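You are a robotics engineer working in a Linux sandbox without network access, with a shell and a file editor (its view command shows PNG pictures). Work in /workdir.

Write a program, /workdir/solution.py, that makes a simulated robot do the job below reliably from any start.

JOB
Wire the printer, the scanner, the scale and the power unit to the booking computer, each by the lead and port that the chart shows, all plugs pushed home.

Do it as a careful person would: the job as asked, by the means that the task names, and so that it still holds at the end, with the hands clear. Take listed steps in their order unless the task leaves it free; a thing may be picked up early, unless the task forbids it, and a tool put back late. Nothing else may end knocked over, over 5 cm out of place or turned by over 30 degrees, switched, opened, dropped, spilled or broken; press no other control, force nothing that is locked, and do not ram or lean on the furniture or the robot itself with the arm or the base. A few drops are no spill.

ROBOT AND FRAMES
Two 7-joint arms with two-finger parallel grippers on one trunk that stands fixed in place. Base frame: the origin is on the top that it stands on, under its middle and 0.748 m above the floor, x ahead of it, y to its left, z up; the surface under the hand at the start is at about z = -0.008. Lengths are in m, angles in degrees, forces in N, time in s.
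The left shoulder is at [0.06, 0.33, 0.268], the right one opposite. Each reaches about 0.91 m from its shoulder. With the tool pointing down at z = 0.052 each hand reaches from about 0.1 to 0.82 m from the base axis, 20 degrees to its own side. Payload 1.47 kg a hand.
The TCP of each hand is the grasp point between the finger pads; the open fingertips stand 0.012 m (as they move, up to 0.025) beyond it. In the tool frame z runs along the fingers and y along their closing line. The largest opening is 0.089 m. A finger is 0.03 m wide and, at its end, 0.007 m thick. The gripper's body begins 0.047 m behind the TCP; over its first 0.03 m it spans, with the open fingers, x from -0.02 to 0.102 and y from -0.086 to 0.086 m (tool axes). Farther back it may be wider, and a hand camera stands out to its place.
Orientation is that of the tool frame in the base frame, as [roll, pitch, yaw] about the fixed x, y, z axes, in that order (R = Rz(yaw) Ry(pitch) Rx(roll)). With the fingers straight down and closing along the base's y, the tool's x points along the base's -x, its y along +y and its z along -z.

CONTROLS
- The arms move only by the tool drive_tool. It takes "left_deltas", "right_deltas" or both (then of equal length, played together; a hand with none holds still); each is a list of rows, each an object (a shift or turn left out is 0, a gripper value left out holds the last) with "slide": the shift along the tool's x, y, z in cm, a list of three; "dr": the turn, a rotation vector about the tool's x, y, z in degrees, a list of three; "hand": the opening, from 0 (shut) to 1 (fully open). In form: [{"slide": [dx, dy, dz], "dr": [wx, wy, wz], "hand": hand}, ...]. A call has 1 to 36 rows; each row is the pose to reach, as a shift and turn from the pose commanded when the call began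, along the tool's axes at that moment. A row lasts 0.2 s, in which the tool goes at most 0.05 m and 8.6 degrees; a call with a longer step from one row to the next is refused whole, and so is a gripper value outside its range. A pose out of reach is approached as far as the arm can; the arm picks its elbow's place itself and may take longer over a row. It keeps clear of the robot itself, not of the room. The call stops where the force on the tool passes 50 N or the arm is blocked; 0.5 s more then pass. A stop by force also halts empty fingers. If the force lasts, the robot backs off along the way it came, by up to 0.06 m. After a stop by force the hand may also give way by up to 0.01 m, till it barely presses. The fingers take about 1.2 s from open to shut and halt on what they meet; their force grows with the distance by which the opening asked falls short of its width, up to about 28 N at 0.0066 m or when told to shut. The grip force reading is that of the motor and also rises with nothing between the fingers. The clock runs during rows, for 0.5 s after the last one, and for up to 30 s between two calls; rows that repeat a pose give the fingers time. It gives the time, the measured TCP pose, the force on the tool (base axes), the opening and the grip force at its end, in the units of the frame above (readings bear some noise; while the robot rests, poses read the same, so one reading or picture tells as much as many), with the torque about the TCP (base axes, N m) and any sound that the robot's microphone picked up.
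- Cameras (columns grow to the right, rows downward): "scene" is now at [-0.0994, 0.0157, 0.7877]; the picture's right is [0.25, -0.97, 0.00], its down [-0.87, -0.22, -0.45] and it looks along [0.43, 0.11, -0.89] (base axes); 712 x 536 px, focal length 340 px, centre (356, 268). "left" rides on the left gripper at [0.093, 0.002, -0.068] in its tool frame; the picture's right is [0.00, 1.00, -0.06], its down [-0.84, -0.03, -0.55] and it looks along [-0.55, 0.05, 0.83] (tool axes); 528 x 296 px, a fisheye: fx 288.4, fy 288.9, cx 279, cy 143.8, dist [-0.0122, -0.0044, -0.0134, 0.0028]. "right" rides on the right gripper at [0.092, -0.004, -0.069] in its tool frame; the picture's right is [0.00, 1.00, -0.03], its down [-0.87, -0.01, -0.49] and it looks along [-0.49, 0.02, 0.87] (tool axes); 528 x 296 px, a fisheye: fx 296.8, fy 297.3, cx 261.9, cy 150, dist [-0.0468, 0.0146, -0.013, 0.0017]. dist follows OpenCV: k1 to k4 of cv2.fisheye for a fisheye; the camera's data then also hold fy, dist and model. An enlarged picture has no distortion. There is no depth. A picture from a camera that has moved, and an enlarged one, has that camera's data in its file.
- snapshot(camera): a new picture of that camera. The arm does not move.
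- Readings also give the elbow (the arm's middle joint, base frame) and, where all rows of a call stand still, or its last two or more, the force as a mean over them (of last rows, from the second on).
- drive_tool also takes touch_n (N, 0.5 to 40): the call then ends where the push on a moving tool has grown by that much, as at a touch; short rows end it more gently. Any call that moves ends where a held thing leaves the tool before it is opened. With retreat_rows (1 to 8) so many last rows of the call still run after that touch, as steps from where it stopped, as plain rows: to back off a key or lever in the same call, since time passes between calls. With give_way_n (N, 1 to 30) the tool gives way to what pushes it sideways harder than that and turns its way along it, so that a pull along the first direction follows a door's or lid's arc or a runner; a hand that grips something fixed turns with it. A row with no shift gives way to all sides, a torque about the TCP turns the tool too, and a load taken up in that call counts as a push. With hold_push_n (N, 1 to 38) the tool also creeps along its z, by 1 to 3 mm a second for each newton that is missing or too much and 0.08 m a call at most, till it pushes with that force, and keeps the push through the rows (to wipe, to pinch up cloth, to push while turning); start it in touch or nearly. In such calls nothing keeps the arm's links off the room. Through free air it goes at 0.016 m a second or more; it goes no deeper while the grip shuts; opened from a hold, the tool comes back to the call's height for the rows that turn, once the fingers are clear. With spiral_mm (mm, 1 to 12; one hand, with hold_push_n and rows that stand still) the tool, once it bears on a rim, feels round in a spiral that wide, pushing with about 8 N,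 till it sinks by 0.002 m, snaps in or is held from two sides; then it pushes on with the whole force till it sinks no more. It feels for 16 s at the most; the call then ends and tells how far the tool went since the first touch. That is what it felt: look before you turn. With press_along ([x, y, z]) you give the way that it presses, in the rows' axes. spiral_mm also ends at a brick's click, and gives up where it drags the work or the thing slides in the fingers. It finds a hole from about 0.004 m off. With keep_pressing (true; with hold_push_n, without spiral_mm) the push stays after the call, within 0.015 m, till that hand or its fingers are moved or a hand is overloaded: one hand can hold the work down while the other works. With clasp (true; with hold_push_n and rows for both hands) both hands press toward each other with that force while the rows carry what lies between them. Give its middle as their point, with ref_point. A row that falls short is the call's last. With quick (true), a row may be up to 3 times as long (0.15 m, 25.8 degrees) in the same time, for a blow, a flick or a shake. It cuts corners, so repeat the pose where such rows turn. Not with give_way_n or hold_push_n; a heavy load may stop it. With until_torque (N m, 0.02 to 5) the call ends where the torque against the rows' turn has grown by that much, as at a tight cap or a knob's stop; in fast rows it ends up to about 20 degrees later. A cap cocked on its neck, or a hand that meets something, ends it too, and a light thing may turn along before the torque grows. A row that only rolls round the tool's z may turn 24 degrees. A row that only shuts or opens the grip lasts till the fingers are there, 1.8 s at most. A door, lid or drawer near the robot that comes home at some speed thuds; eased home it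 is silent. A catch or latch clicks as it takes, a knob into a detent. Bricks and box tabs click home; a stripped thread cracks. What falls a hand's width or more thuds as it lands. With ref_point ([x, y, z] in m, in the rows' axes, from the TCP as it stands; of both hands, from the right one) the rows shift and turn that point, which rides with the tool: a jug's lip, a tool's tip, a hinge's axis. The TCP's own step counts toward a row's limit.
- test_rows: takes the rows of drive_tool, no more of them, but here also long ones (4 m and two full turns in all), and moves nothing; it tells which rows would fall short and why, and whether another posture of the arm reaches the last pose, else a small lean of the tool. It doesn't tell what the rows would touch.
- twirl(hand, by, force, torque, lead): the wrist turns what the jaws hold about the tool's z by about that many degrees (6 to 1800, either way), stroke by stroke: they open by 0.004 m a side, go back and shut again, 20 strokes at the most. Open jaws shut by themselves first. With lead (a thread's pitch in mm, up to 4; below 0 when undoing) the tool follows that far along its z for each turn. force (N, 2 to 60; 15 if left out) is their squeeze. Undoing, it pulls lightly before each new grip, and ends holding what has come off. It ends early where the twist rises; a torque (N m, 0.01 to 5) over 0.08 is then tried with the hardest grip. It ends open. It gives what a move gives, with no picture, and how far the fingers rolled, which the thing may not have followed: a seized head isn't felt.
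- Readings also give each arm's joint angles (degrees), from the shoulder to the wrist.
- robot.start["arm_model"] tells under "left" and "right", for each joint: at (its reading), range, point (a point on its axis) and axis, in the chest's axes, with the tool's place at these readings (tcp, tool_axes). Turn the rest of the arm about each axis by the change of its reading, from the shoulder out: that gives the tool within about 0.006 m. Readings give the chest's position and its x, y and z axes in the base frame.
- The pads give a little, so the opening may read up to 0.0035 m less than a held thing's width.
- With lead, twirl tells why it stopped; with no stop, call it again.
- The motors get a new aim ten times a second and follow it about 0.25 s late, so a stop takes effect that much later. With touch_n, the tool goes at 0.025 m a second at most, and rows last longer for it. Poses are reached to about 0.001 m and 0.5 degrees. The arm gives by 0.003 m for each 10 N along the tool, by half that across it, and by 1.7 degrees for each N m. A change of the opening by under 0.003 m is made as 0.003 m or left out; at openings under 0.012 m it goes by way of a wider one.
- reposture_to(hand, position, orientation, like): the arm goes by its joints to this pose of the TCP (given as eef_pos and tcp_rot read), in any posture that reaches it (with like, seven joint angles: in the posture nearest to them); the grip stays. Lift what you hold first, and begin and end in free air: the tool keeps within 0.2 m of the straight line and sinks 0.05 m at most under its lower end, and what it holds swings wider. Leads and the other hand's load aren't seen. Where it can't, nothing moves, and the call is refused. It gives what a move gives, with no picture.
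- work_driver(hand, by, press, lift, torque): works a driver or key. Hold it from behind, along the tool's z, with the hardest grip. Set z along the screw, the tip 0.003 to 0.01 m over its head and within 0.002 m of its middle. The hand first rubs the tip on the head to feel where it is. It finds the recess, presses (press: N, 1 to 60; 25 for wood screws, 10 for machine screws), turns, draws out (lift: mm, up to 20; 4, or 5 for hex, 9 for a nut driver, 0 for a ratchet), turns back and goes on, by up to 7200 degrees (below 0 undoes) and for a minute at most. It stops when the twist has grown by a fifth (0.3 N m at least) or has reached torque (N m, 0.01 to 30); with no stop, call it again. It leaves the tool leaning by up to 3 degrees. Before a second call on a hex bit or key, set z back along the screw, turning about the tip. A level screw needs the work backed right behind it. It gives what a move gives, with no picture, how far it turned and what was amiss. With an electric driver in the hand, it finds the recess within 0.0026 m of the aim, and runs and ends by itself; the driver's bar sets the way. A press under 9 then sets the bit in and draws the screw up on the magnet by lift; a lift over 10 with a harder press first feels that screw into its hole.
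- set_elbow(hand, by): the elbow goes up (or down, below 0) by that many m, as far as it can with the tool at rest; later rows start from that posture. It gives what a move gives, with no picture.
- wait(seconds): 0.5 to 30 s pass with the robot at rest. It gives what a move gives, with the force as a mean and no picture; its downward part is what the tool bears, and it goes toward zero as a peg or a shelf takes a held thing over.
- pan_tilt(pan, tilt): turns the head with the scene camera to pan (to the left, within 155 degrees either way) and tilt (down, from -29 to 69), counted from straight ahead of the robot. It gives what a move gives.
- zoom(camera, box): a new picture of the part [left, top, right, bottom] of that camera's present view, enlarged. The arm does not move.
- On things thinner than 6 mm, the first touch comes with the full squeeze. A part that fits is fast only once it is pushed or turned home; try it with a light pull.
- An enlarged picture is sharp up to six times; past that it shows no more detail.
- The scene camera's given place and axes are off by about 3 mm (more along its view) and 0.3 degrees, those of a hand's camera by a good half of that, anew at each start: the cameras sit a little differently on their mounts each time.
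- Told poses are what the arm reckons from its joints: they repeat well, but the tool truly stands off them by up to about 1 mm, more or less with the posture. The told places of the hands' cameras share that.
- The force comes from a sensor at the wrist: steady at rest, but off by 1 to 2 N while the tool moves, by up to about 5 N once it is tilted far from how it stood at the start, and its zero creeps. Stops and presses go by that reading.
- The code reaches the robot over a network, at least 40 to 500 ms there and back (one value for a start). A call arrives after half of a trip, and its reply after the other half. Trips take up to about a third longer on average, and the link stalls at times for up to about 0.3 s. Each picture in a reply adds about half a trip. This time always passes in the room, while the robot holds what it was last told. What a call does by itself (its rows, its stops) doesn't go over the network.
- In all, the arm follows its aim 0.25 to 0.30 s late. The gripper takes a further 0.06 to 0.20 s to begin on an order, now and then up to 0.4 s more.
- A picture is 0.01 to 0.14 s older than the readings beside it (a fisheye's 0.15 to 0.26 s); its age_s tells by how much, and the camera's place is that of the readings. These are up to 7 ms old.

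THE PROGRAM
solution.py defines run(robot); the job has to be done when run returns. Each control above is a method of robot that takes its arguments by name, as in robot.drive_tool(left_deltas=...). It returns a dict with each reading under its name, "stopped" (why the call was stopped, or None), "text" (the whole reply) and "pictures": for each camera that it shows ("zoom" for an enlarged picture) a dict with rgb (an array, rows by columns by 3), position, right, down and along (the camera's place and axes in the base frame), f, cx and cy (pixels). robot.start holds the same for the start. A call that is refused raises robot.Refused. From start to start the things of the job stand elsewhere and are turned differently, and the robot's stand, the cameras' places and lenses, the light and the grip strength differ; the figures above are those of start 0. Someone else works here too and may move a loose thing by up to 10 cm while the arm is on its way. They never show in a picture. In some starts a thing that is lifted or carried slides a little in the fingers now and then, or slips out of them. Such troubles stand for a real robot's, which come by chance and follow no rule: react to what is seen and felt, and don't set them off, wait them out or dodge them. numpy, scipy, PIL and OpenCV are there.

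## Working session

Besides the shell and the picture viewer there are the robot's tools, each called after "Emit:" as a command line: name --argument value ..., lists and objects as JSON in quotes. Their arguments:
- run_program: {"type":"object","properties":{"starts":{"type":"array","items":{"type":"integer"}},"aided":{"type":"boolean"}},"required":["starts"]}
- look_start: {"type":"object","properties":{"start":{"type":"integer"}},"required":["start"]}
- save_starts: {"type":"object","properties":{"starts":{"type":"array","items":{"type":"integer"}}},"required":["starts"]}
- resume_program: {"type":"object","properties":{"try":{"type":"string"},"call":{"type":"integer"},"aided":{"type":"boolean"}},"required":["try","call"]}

Start 0 reads:
time_s: 0.0
left_eef_pos: [0.3418, 0.3121, 0.3433]
left_tcp_rot: [-180.0, -0.1, 180.0]
left_ft_force: [0.0, 0.0, 0.0]
left_moment: [0.0, 0.0, 0.0]
left_finger_gap: 0.0889
left_grip_force: 0.0
left_joint angles: [64.4, -53.1, -35.3, 129.1, -27.8, 97.4, -142.4]
left_elbow: [-0.003, 0.531, 0.478]
right_eef_pos: [0.3901, -0.0295, 0.3292]
right_tcp_rot: [180.0, 0.0, -180.0]
right_ft_force: [0.0, 0.0, 0.0]
right_moment: [0.0, 0.0, 0.0]
right_finger_gap: 0.0889
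right_grip_force: 0.1
right_joint angles: [36.9, -6.4, 5.0, 107.3, 0.6, 79.1, -138.2]
right_elbow: [0.073, -0.3149, 0.565]
chest position: [0.0001, -0.0001, 0.2679]
chest axes: [[1.0, 0.0, 0.0], [0.0, 1.0, 0.0], [0.0, 0.0, 1.0]]
head pan, tilt: [14.5, 63.4]
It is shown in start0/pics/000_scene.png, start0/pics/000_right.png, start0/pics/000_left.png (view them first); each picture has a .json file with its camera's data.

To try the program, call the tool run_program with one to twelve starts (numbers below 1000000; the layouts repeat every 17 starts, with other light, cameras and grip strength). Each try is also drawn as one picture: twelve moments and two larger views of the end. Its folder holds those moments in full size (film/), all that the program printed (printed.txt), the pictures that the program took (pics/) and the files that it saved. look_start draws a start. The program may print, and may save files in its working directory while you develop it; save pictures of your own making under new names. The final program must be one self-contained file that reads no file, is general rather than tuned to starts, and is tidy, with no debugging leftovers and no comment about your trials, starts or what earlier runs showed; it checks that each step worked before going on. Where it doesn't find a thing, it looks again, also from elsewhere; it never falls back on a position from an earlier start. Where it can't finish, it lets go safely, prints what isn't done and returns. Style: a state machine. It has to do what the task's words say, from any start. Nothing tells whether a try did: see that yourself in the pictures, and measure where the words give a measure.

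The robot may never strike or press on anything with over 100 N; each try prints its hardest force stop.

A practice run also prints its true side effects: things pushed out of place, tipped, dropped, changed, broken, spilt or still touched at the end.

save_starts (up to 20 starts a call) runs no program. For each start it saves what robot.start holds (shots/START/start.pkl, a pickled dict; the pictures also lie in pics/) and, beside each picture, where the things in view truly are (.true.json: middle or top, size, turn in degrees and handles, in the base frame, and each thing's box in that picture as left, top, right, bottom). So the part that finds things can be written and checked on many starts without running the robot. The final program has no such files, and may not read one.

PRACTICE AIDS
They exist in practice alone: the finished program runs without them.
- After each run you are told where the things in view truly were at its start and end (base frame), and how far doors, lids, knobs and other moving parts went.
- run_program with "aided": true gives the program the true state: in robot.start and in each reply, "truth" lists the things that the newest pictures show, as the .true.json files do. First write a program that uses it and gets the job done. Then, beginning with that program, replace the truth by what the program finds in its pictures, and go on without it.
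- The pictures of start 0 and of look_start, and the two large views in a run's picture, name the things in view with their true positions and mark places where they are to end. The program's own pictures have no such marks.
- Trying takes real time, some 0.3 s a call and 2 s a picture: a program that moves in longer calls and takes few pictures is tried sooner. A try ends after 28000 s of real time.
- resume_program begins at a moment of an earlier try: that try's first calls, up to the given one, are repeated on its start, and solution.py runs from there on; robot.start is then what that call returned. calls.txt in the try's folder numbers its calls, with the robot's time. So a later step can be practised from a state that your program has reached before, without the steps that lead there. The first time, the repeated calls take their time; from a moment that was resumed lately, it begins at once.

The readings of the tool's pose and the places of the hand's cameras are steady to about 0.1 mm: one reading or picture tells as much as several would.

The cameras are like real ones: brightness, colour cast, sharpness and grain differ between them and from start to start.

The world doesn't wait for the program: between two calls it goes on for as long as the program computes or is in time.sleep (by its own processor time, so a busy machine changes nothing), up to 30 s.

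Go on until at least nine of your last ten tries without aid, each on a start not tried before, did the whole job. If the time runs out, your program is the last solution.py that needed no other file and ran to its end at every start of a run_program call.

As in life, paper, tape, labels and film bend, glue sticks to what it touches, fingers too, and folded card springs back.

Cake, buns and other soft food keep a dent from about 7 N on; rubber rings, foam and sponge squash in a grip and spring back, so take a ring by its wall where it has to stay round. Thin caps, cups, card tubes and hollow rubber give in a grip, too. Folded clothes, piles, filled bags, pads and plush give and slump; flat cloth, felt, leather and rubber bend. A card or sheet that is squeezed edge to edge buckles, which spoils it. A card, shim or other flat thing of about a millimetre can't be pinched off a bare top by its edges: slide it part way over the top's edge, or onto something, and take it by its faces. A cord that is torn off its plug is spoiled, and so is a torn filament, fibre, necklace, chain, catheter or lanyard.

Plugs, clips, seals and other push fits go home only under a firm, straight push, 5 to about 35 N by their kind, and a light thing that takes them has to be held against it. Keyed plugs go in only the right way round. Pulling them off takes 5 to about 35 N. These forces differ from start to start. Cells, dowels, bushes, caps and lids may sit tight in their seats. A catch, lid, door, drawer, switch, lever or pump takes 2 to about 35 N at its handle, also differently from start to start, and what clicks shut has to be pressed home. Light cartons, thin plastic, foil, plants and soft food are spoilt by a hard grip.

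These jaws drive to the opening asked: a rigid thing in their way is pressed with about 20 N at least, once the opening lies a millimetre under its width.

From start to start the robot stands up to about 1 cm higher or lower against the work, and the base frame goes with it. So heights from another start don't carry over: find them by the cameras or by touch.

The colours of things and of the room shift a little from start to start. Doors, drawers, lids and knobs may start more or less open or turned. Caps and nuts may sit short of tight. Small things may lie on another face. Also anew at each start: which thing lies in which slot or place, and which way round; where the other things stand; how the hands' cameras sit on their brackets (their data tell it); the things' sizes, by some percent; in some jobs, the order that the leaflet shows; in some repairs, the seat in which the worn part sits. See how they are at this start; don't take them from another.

```bash
cd /workdir; ls -laR . | head -50; cat start0/pics/*.json
```

```text
.:
total 16
drwxr-xr-x  4 agent agent 4096 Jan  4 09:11 .
drwxr-xr-x 22 root  root  4096 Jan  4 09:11 ..
drwxr-xr-x  2 agent agent 4096 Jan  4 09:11 pics
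drwxr-xr-x  3 agent agent 4096 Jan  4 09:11 start0

./pics:
total 8
drwxr-xr-x 2 agent agent 4096 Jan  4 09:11 .
drwxr-xr-x 4 agent agent 4096 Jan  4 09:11 ..

./start0:
total 12
drwxr-xr-x 3 agent agent 4096 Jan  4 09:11 .
drwxr-xr-x 4 agent agent 4096 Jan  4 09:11 ..
drwxr-xr-x 2 agent agent 4096 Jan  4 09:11 pics

./start0/pics:
total 1124
drwxr-xr-x 2 agent agent   4096 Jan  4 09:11 .
drwxr-xr-x 3 agent agent   4096 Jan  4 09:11 ..
-rw-r--r-- 1 agent agent    274 Jan  1  1970 000_left.json
-rw-r--r-- 1 agent agent 239662 Jan  1  1970 000_left.png
-rw-r--r-- 1 agent agent    276 Jan  1  1970 000_right.json
-rw-r--r-- 1 agent agent 252142 Jan  1  1970 000_right.png
-rw-r--r-- 1 agent agent    197 Jan  1  1970 000_scene.json
-rw-r--r-- 1 agent agent 633686 Jan  1  1970 000_scene.png
{"position": [0.2497, 0.314, 0.4112], "right": [0.0025, 0.9983, 0.0595], "down": [0.8357, -0.0347, 0.5482], "along": [0.5493, 0.0484, -0.8342], "f": 288.4, "cx": 279.0, "cy": 143.8, "fy": 288.9, "dist": [-0.0122, -0.0044, -0.0134, 0.0028], "model": "fisheye", "age_s": 0.25}{"position": [0.2978, -0.0344, 0.3988], "right": [-0.0017, 0.9997, 0.0241], "down": [0.8737, -0.0103, 0.4863], "along": [0.4864, 0.0218, -0.8734], "f": 296.8, "cx": 261.9, "cy": 150.0, "fy": 297.3, "dist": [-0.0468, 0.0146, -0.013, 0.0017], "model": "fisheye", "age_s": 0.179}{"position": [-0.0994, 0.0157, 0.7877], "right": [0.251, -0.968, 0.0], "down": [-0.8656, -0.2245, -0.4476], "along": [0.4333, 0.1124, -0.8942], "f": 339.6, "cx": 356.0, "cy": 268.0, "age_s": 0.026}
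```

View /workdir/start0/pics/000_scene.png

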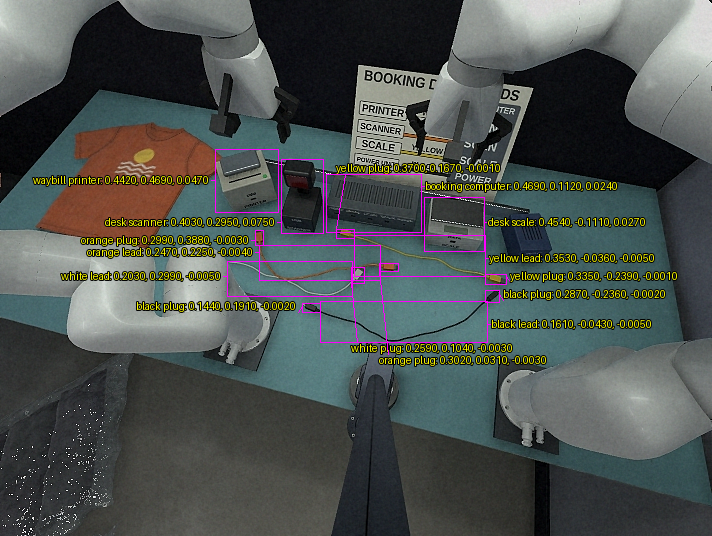

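View /workdir/start0/pics/000_right.png

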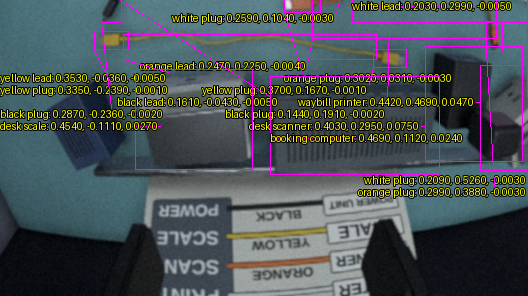

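View /workdir/start0/pics/000_left.png

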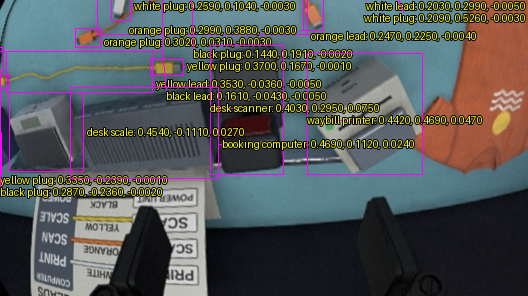

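Emit:
save_starts --starts '[0,1,2,3,4,5,6,7,8,9,10,11,12,13,14,15,16]'

```text
shots/0: start.pkl, pics/000_scene.true.json, pics/000_right.true.json, pics/000_left.true.json
shots/1: start.pkl, pics/000_scene.true.json, pics/000_right.true.json, pics/000_left.true.json
shots/2: start.pkl, pics/000_scene.true.json, pics/000_right.true.json, pics/000_left.true.json
shots/3: start.pkl, pics/000_scene.true.json, pics/000_right.true.json, pics/000_left.true.json
shots/4: start.pkl, pics/000_scene.true.json, pics/000_right.true.json, pics/000_left.true.json
shots/5: start.pkl, pics/000_scene.true.json, pics/000_right.true.json, pics/000_left.true.json
shots/6: start.pkl, pics/000_scene.true.json, pics/000_right.true.json, pics/000_left.true.json
shots/7: start.pkl, pics/000_scene.true.json, pics/000_right.true.json, pics/000_left.true.json
shots/8: start.pkl, pics/000_scene.true.json, pics/000_right.true.json, pics/000_left.true.json
shots/9: start.pkl, pics/000_scene.true.json, pics/000_right.true.json, pics/000_left.true.json
shots/10: start.pkl, pics/000_scene.true.json, pics/000_right.true.json, pics/000_left.true.json
shots/11: start.pkl, pics/000_scene.true.json, pics/000_right.true.json, pics/000_left.true.json
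shots/12: start.pkl, pics/000_scene.true.json, pics/000_right.true.json, pics/000_left.true.json
shots/13: start.pkl, pics/000_scene.true.json, pics/000_right.true.json, pics/000_left.true.json
shots/14: start.pkl, pics/000_scene.true.json, pics/000_right.true.json, pics/000_left.true.json
shots/15: start.pkl, pics/000_scene.true.json, pics/000_right.true.json, pics/000_left.true.json
shots/16: start.pkl, pics/000_scene.true.json, pics/000_right.true.json, pics/000_left.true.json
```

```bash
cd /workdir; nproc; free -g; python3 -c "import cv2, numpy, scipy, PIL; print(cv2.__version__, numpy.__version__, scipy.__version__, PIL.__version__)"; python3 --version; pip list 2>/dev/null | head -80; ls -R shots | head -40
```

```text
2
               total        used        free      shared  buff/cache   available
Mem:               3           0           3           0           0           3
Swap:              0           0           0
4.12.0 2.3.5 1.16.1 12.3.0
Python 3.13.15
shots:
0
1
10
11
12
13
14
15
16
2
3
4
5
6
7
8
9

shots/0:
pics
start.pkl

shots/0/pics:
000_left.json
000_left.png
000_left.true.json
000_right.json
000_right.png
000_right.true.json
000_scene.json
000_scene.png
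000_scene.true.json

shots/1:
pics
start.pkl

shots/1/pics:
000_left.json
```

```bash
cd /workdir; cat shots/0/pics/000_scene.true.json; echo; python3 -c "
import pickle
d=pickle.load(open('shots/0/start.pkl','rb'))
for k,v in d.items():
    if k=='pictures':
        for c,p in v.items(): print(c,{a:(b if a!='rgb' else b.shape) for a,b in p.items()})
    else: print(k,':',v)
"; python3 -c "help('modules')" 2>/dev/null | head -90; which gcc g++ cc; fc-list | head
```

```text
{"time_s": 0.0, "things": [{"name": "white lead", "centre": [0.203, 0.299, -0.005], "corners": [[0.205, 0.505, -0.003], [0.205, 0.505, -0.003], [0.214, 0.126, -0.002], [0.238, 0.111, -0.003]], "top_z": -0.002, "box": [227, 261, 352, 296]}, {"name": "white plug", "centre": [0.209, 0.526, -0.003], "size": [0.018, 0.011, 0.047], "yaw": -9.0, "tilt": 90, "foot_top_z": [-0.008, 0.003]}, {"name": "white plug", "centre": [0.259, 0.104, -0.003], "size": [0.018, 0.011, 0.047], "yaw": -110.0, "tilt": 90, "foot_top_z": [-0.008, 0.003], "box": [351, 267, 364, 283]}, {"name": "orange lead", "centre": [0.247, 0.225, -0.004], "corners": [[0.28, 0.378, -0.003], [0.237, 0.349, -0.004], [0.299, 0.052, -0.003], [0.299, 0.052, -0.003]], "top_z": -0.002, "box": [259, 245, 380, 280]}, {"name": "orange plug", "centre": [0.299, 0.388, -0.003], "size": [0.018, 0.011, 0.047], "yaw": -63.0, "tilt": 90, "foot_top_z": [-0.008, 0.003], "box": [255, 230, 263, 245]}, {"name": "orange plug", "centre": [0.302, 0.031, -0.003], "size": [0.018, 0.011, 0.047], "yaw": -173.0, "tilt": 90, "foot_top_z": [-0.008, 0.003], "box": [379, 263, 398, 271]}, {"name": "yellow lead", "centre": [0.353, -0.036, -0.005], "corners": [[0.368, 0.143, -0.001], [0.337, -0.215, -0.001], [0.337, -0.215, -0.001], [0.368, 0.143, -0.001]], "top_z": 0.0, "box": [354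, 235, 485, 276]}, {"name": "yellow plug", "centre": [0.37, 0.167, -0.001], "size": [0.017, 0.014, 0.051], "yaw": -5.0, "tilt": 90, "foot_top_z": [-0.008, 0.006], "box": [336, 229, 354, 238]}, {"name": "yellow plug", "centre": [0.335, -0.239, -0.001], "size": [0.017, 0.014, 0.051], "yaw": 175.0, "tilt": 90, "foot_top_z": [-0.008, 0.006], "box": [485, 274, 506, 284]}, {"name": "black lead", "centre": [0.161, -0.043, -0.005], "corners": [[0.141, 0.169, -0.002], [0.141, 0.169, -0.002], [0.27, -0.223, -0.002], [0.27, -0.223, -0.002]], "top_z": 0.0, "box": [320, 301, 487, 342]}, {"name": "black plug", "centre": [0.144, 0.191, -0.002], "size": [0.013, 0.013, 0.048], "yaw": -8.0, "tilt": 90, "foot_top_z": [-0.008, 0.005], "box": [302, 303, 320, 312]}, {"name": "black plug", "centre": [0.287, -0.236, -0.002], "size": [0.013, 0.013, 0.048], "yaw": -128.0, "tilt": 90, "foot_top_z": [-0.008, 0.005], "box": [485, 290, 499, 302]}, {"name": "desk scanner", "centre": [0.403, 0.295, 0.075], "size": [0.085, 0.11, 0.166], "yaw": -85.0, "tilt": 0, "foot_top_z": [-0.008, 0.158], "box": [281, 159, 323, 233]}, {"name": "desk scale", "centre": [0.454, -0.111, 0.027], "size": [0.14, 0.11, 0.071], "yaw": -86.0, "tilt": 0, "foot_top_z": [-0.008, 0.063], "box": [424, 197, 484, 251]}, {"name": "booking computer", "centre": [0.469, 0.112, 0.024], "size": [0.24, 0.11, 0.064], "yaw": -87.0, "tilt": 0, "foot_top_z": [-0.008, 0.056], "box": [326, 174, 421, 232]}, {"name": "waybill printer", "centre": [0.442, 0.469, 0.047], "size": [0.13, 0.11, 0.111], "yaw": -54.0, "tilt": 0, "foot_top_z": [-0.008, 0.103], "box": [215, 149, 278, 212]}]}
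stopped : None
text : time_s: 0.0
left_eef_pos: [0.3418, 0.3121, 0.3433]
left_tcp_rot: [-180.0, -0.1, 180.0]
left_ft_force: [0.0, 0.0, 0.0]
left_moment: [0.0, 0.0, 0.0]
left_finger_gap: 0.0889
left_grip_force: 0.0
left_joint angles: [64.4, -53.1, -35.3, 129.1, -27.8, 97.4, -142.4]
left_elbow: [-0.003, 0.531, 0.478]
right_eef_pos: [0.3901, -0.0295, 0.3292]
right_tcp_rot: [180.0, 0.0, -180.0]
right_ft_force: [0.0, 0.0, 0.0]
right_moment: [0.0, 0.0, 0.0]
right_finger_gap: 0.0889
right_grip_force: 0.1
right_joint angles: [36.9, -6.4, 5.0, 107.3, 0.6, 79.1, -138.2]
right_elbow: [0.073, -0.3149, 0.565]
chest position: [0.0001, -0.0001, 0.2679]
chest axes: [[1.0, 0.0, 0.0], [0.0, 1.0, 0.0], [0.0, 0.0, 1.0]]
head pan, tilt: [14.5, 63.4]
time_s : 0.0
left_eef_pos : [0.3418, 0.3121, 0.3433]
left_tcp_rot : [-180.0, -0.1, 180.0]
left_ft_force : [0.0, 0.0, 0.0]
left_moment : [0.0, 0.0, 0.0]
left_finger_gap : 0.0889
left_grip_force : 0.0
left_joint angles : [64.4, -53.1, -35.3, 129.1, -27.8, 97.4, -142.4]
left_elbow : [-0.003, 0.531, 0.478]
right_eef_pos : [0.3901, -0.0295, 0.3292]
right_tcp_rot : [180.0, 0.0, -180.0]
right_ft_force : [0.0, 0.0, 0.0]
right_moment : [0.0, 0.0, 0.0]
right_finger_gap : 0.0889
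right_grip_force : 0.1
right_joint angles : [36.9, -6.4, 5.0, 107.3, 0.6, 79.1, -138.2]
right_elbow : [0.073, -0.3149, 0.565]
chest position : [0.0001, -0.0001, 0.2679]
chest axes : [[1.0, 0.0, 0.0], [0.0, 1.0, 0.0], [0.0, 0.0, 1.0]]
head pan, tilt : [14.5, 63.4]
scene {'position': array([-0.0994,  0.0157,  0.7877]), 'right': array([ 0.251, -0.968,  0.   ]), 'down': array([-0.8656, -0.2245, -0.4476]), 'along': array([ 0.4333,  0.1124, -0.8942]), 'f': 339.6, 'cx': 356.0, 'cy': 268.0, 'age_s': 0.026, 'rgb': (536, 712, 3)}
right {'position': array([ 0.2978, -0.0344,  0.3988]), 'right': array([-0.0017,  0.9997,  0.0241]), 'down': array([ 0.8737, -0.0103,  0.4863]), 'along': array([ 0.4864,  0.0218, -0.8734]), 'f': 296.8, 'cx': 261.9, 'cy': 150.0, 'fy': 297.3, 'dist': array([-0.0468,  0.0146, -0.013 ,  0.0017]), 'model': 'fisheye', 'age_s': 0.179, 'rgb': (296, 528, 3)}
left {'position': array([0.2497, 0.314 , 0.4112]), 'right': array([0.0025, 0.9983, 0.0595]), 'down': array([ 0.8357, -0.0347,  0.5482]), 'along': array([ 0.5493,  0.0484, -0.8342]), 'f': 288.4, 'cx': 279.0, 'cy': 143.8, 'fy': 288.9, 'dist': array([-0.0122, -0.0044, -0.0134,  0.0028]), 'model': 'fisheye', 'age_s': 0.25, 'rgb': (296, 528, 3)}
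arm_model : {'left': {'at': [64.42, -53.09, -35.31, 129.07, -27.77, 97.42, -142.44], 'range': [[-175.0, 175.0], [-116.0, 118.0], [-175.0, 175.0], [-3.0, 181.0], [-175.0, 175.0], [-95.0, 178.0], [-175.0, 175.0]], 'point': [[0.06, 0.33, 0.0], [0.06, 0.33, 0.0], [-0.0411, 0.5413, 0.176], [-0.0027, 0.5312, 0.2103], [0.2818, 0.3583, 0.3221], [0.2818, 0.3583, 0.3221], [0.342, 0.3121, 0.225]], 'axis': [[0.0, 0.0, -1.0], [0.902, 0.4317, 0.0], [0.3452, -0.7212, -0.6006], [0.5862, 0.6654, -0.4621], [-0.7866, 0.6041, -0.1281], [0.6091, 0.7931, -0.0001], [0.0009, -0.0005, 1.0]], 'slides': [False, False, False, False, False, False, False], 'tcp': [0.3418, 0.3121, 0.0752], 'tool_axes': [[-1.0, -0.0006, 0.0009], [-0.0006, 1.0, 0.0005], [-0.0009, 0.0005, -1.0]]}, 'right': {'at': [36.93, -6.4, 5.02, 107.31, 0.59, 79.06, -138.21], 'range': [[-175.0, 175.0], [-116.0, 118.0], [-175.0, 175.0], [-3.0, 181.0], [-175.0, 175.0], [-95.0, 178.0], [-175.0, 175.0]], 'point': [[0.06, -0.33, 0.0], [0.06, -0.33, 0.0], [0.0339, -0.3496, 0.2912], [0.0727, -0.3147, 0.297], [0.3338, -0.0802, 0.3081], [0.3338, -0.0802, 0.3081], [0.3904, -0.0295, 0.2111]], 'axis': [[0.0, 0.0, 1.0], [-0.6008, 0.7994, 0.0], [-0.089, -0.0669, 0.9938], [-0.668, 0.7441, -0.0097], [0.7318, 0.6545, -0.1898], [-0.6666, 0.7454, 0.0003], [-0.0002, 0.0002, -1.0]], 'slides': [False, False, False, False, False, False, False], 'tcp': [0.3904, -0.0294, 0.0613], 'tool_axes': [[-1.0, -0.0002, 0.0002], [-0.0002, 1.0, 0.0002], [-0.0002, 0.0002, -1.0]]}}

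Please wait a moment while I gather a list of all available modules...

OpenGL              _stat               fcntl               readline
PIL                 _statistics         filecmp             reprlib
__future__          _string             fileinput           resource
__hello__           _strptime           fnmatch             rlcompleter
__phello__          _struct             fractions           robot_link
_abc                _suggestions        fsspec              runpy
_aix_support        _symtable           ftplib              sched
_android_support    _sysconfig          functools           scipy
_apple_support      _sysconfigdata__linux_x86_64-linux-gnu gc                  secrets
_ast                _testbuffer         genericpath         select
_asyncio            _testcapi           getopt              selectors
_bisect             _testclinic         getpass             shelve
_blake2             _testclinic_limited gettext             shlex
_bz2                _testexternalinspection glfw                shutil
_codecs             _testimportmultiple glob                signal
_codecs_cn          _testinternalcapi   graphlib            site
_codecs_hk          _testlimitedcapi    grp                 smtplib
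_codecs_iso2022     _testmultiphase     gzip                socket
_codecs_jp          _testsinglephase    hashlib             socketserver
_codecs_kr          _thread             heapq               sqlite3
_codecs_tw          _threading_local    hmac                sre_compile
_collections        _tokenize           html                sre_constants
_collections_abc    _tracemalloc        http                sre_parse
_colorize           _typing             idlelib             ssl
_compat_pickle      _uuid               imaplib             stat
_compression        _warnings           importlib           statistics
_contextvars        _weakref            importlib_resources string
_csv                _weakrefset         inspect             stringprep
_ctypes             _xxtestfuzz         io                  struct
_ctypes_test        _zoneinfo           ipaddress           subprocess
_curses             abc                 itertools           symtable
_curses_panel       absl                json                sys
_datetime           antigravity         keyword             sysconfig
_dbm                argparse            linecache           syslog
_decimal            array               locale              tabnanny
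_elementtree        ast                 logging             tarfile
_functools          asyncio             lzma                tempfile
_gdbm               atexit              mailbox             termios
_hashlib            base64              marshal             test
_heapq              bdb                 math                textwrap
_imp                binascii            mimetypes           this
_interpchannels     bisect              mmap                threading
_interpqueues       builtins            modulefinder        time
_interpreters       bz2                 mujoco              timeit
_io                 cProfile            multiprocessing     tkinter
_ios_support        calendar            netrc               token
_json               cmath               ntpath              tokenize
_locale             cmd                 nturl2path          tomllib
_lsprof             code                numbers             trace
_lzma               codecs              numpy               traceback
_markupbase         codeop              opcode              tracemalloc
_md5                collections         operator            tty
_multibytecodec     colorsys            optparse            turtle
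_multiprocessing    compileall          os                  turtledemo
_opcode             concurrent          pathlib             types
_opcode_metadata    configparser        pdb                 typing
_operator           contextlib          pickle              typing_extensions
_osx_support        contextvars         pickletools         unicodedata
_pickle             copy                pkgutil             unittest
_posixshmem         copyreg             platform            urllib
_posixsubprocess    csv                 plistlib            uuid
_py_abc             ctypes              poplib              venv
_pydatetime         curses              posix               warnings
_pydecimal          cv2                 posixpath           wave
_pyio               dataclasses         pprint              weakref
_pylong             datetime            profile             webbrowser
_pyrepl             dbm                 pstats              wsgiref
_queue              decimal             pty                 xml
_random             difflib             pwd                 xmlrpc
_sha1               dis                 py_compile          xxlimited
_sha2               doctest             pyclbr              xxlimited_35
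_sha3               email               pydoc               xxsubtype
_signal             encodings           pydoc_data          zipapp
_sitebuiltins       ensurepip           pyexpat             zipfile
_socket             enum                queue               zipimport
_sqlite3            errno               quopri              zipp
_sre                etils               random              zlib
_ssl                faulthandler        re                  zoneinfo

Enter any module name to get more help.  Or, type "modules spam" to search
for modules whose name or summary contain the string "spam".
which: no gcc in (/usr/local/sbin:/usr/local/bin:/usr/sbin:/usr/bin:/sbin:/bin)
which: no g++ in (/usr/local/sbin:/usr/local/bin:/usr/sbin:/usr/bin:/sbin:/bin)
which: no cc in (/usr/local/sbin:/usr/local/bin:/usr/sbin:/usr/bin:/sbin:/bin)
bash: fc-list: command not found
```

```bash
cd /workdir; mkdir -p tmp; python3 -c "
import cv2, numpy as np
ims=[cv2.imread(f'shots/{i}/pics/000_scene.png')[30:400] for i in range(17)]
for k in range(3):
    s=ims[k*6:k*6+6]
    while len(s)<6: s.append(np.zeros_like(s[0]))
    cv2.imwrite(f'tmp/m{k}.png',np.vstack([np.hstack(s[j*2:j*2+2]) for j in range(3)]))
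"
```

```text
(no output)
```

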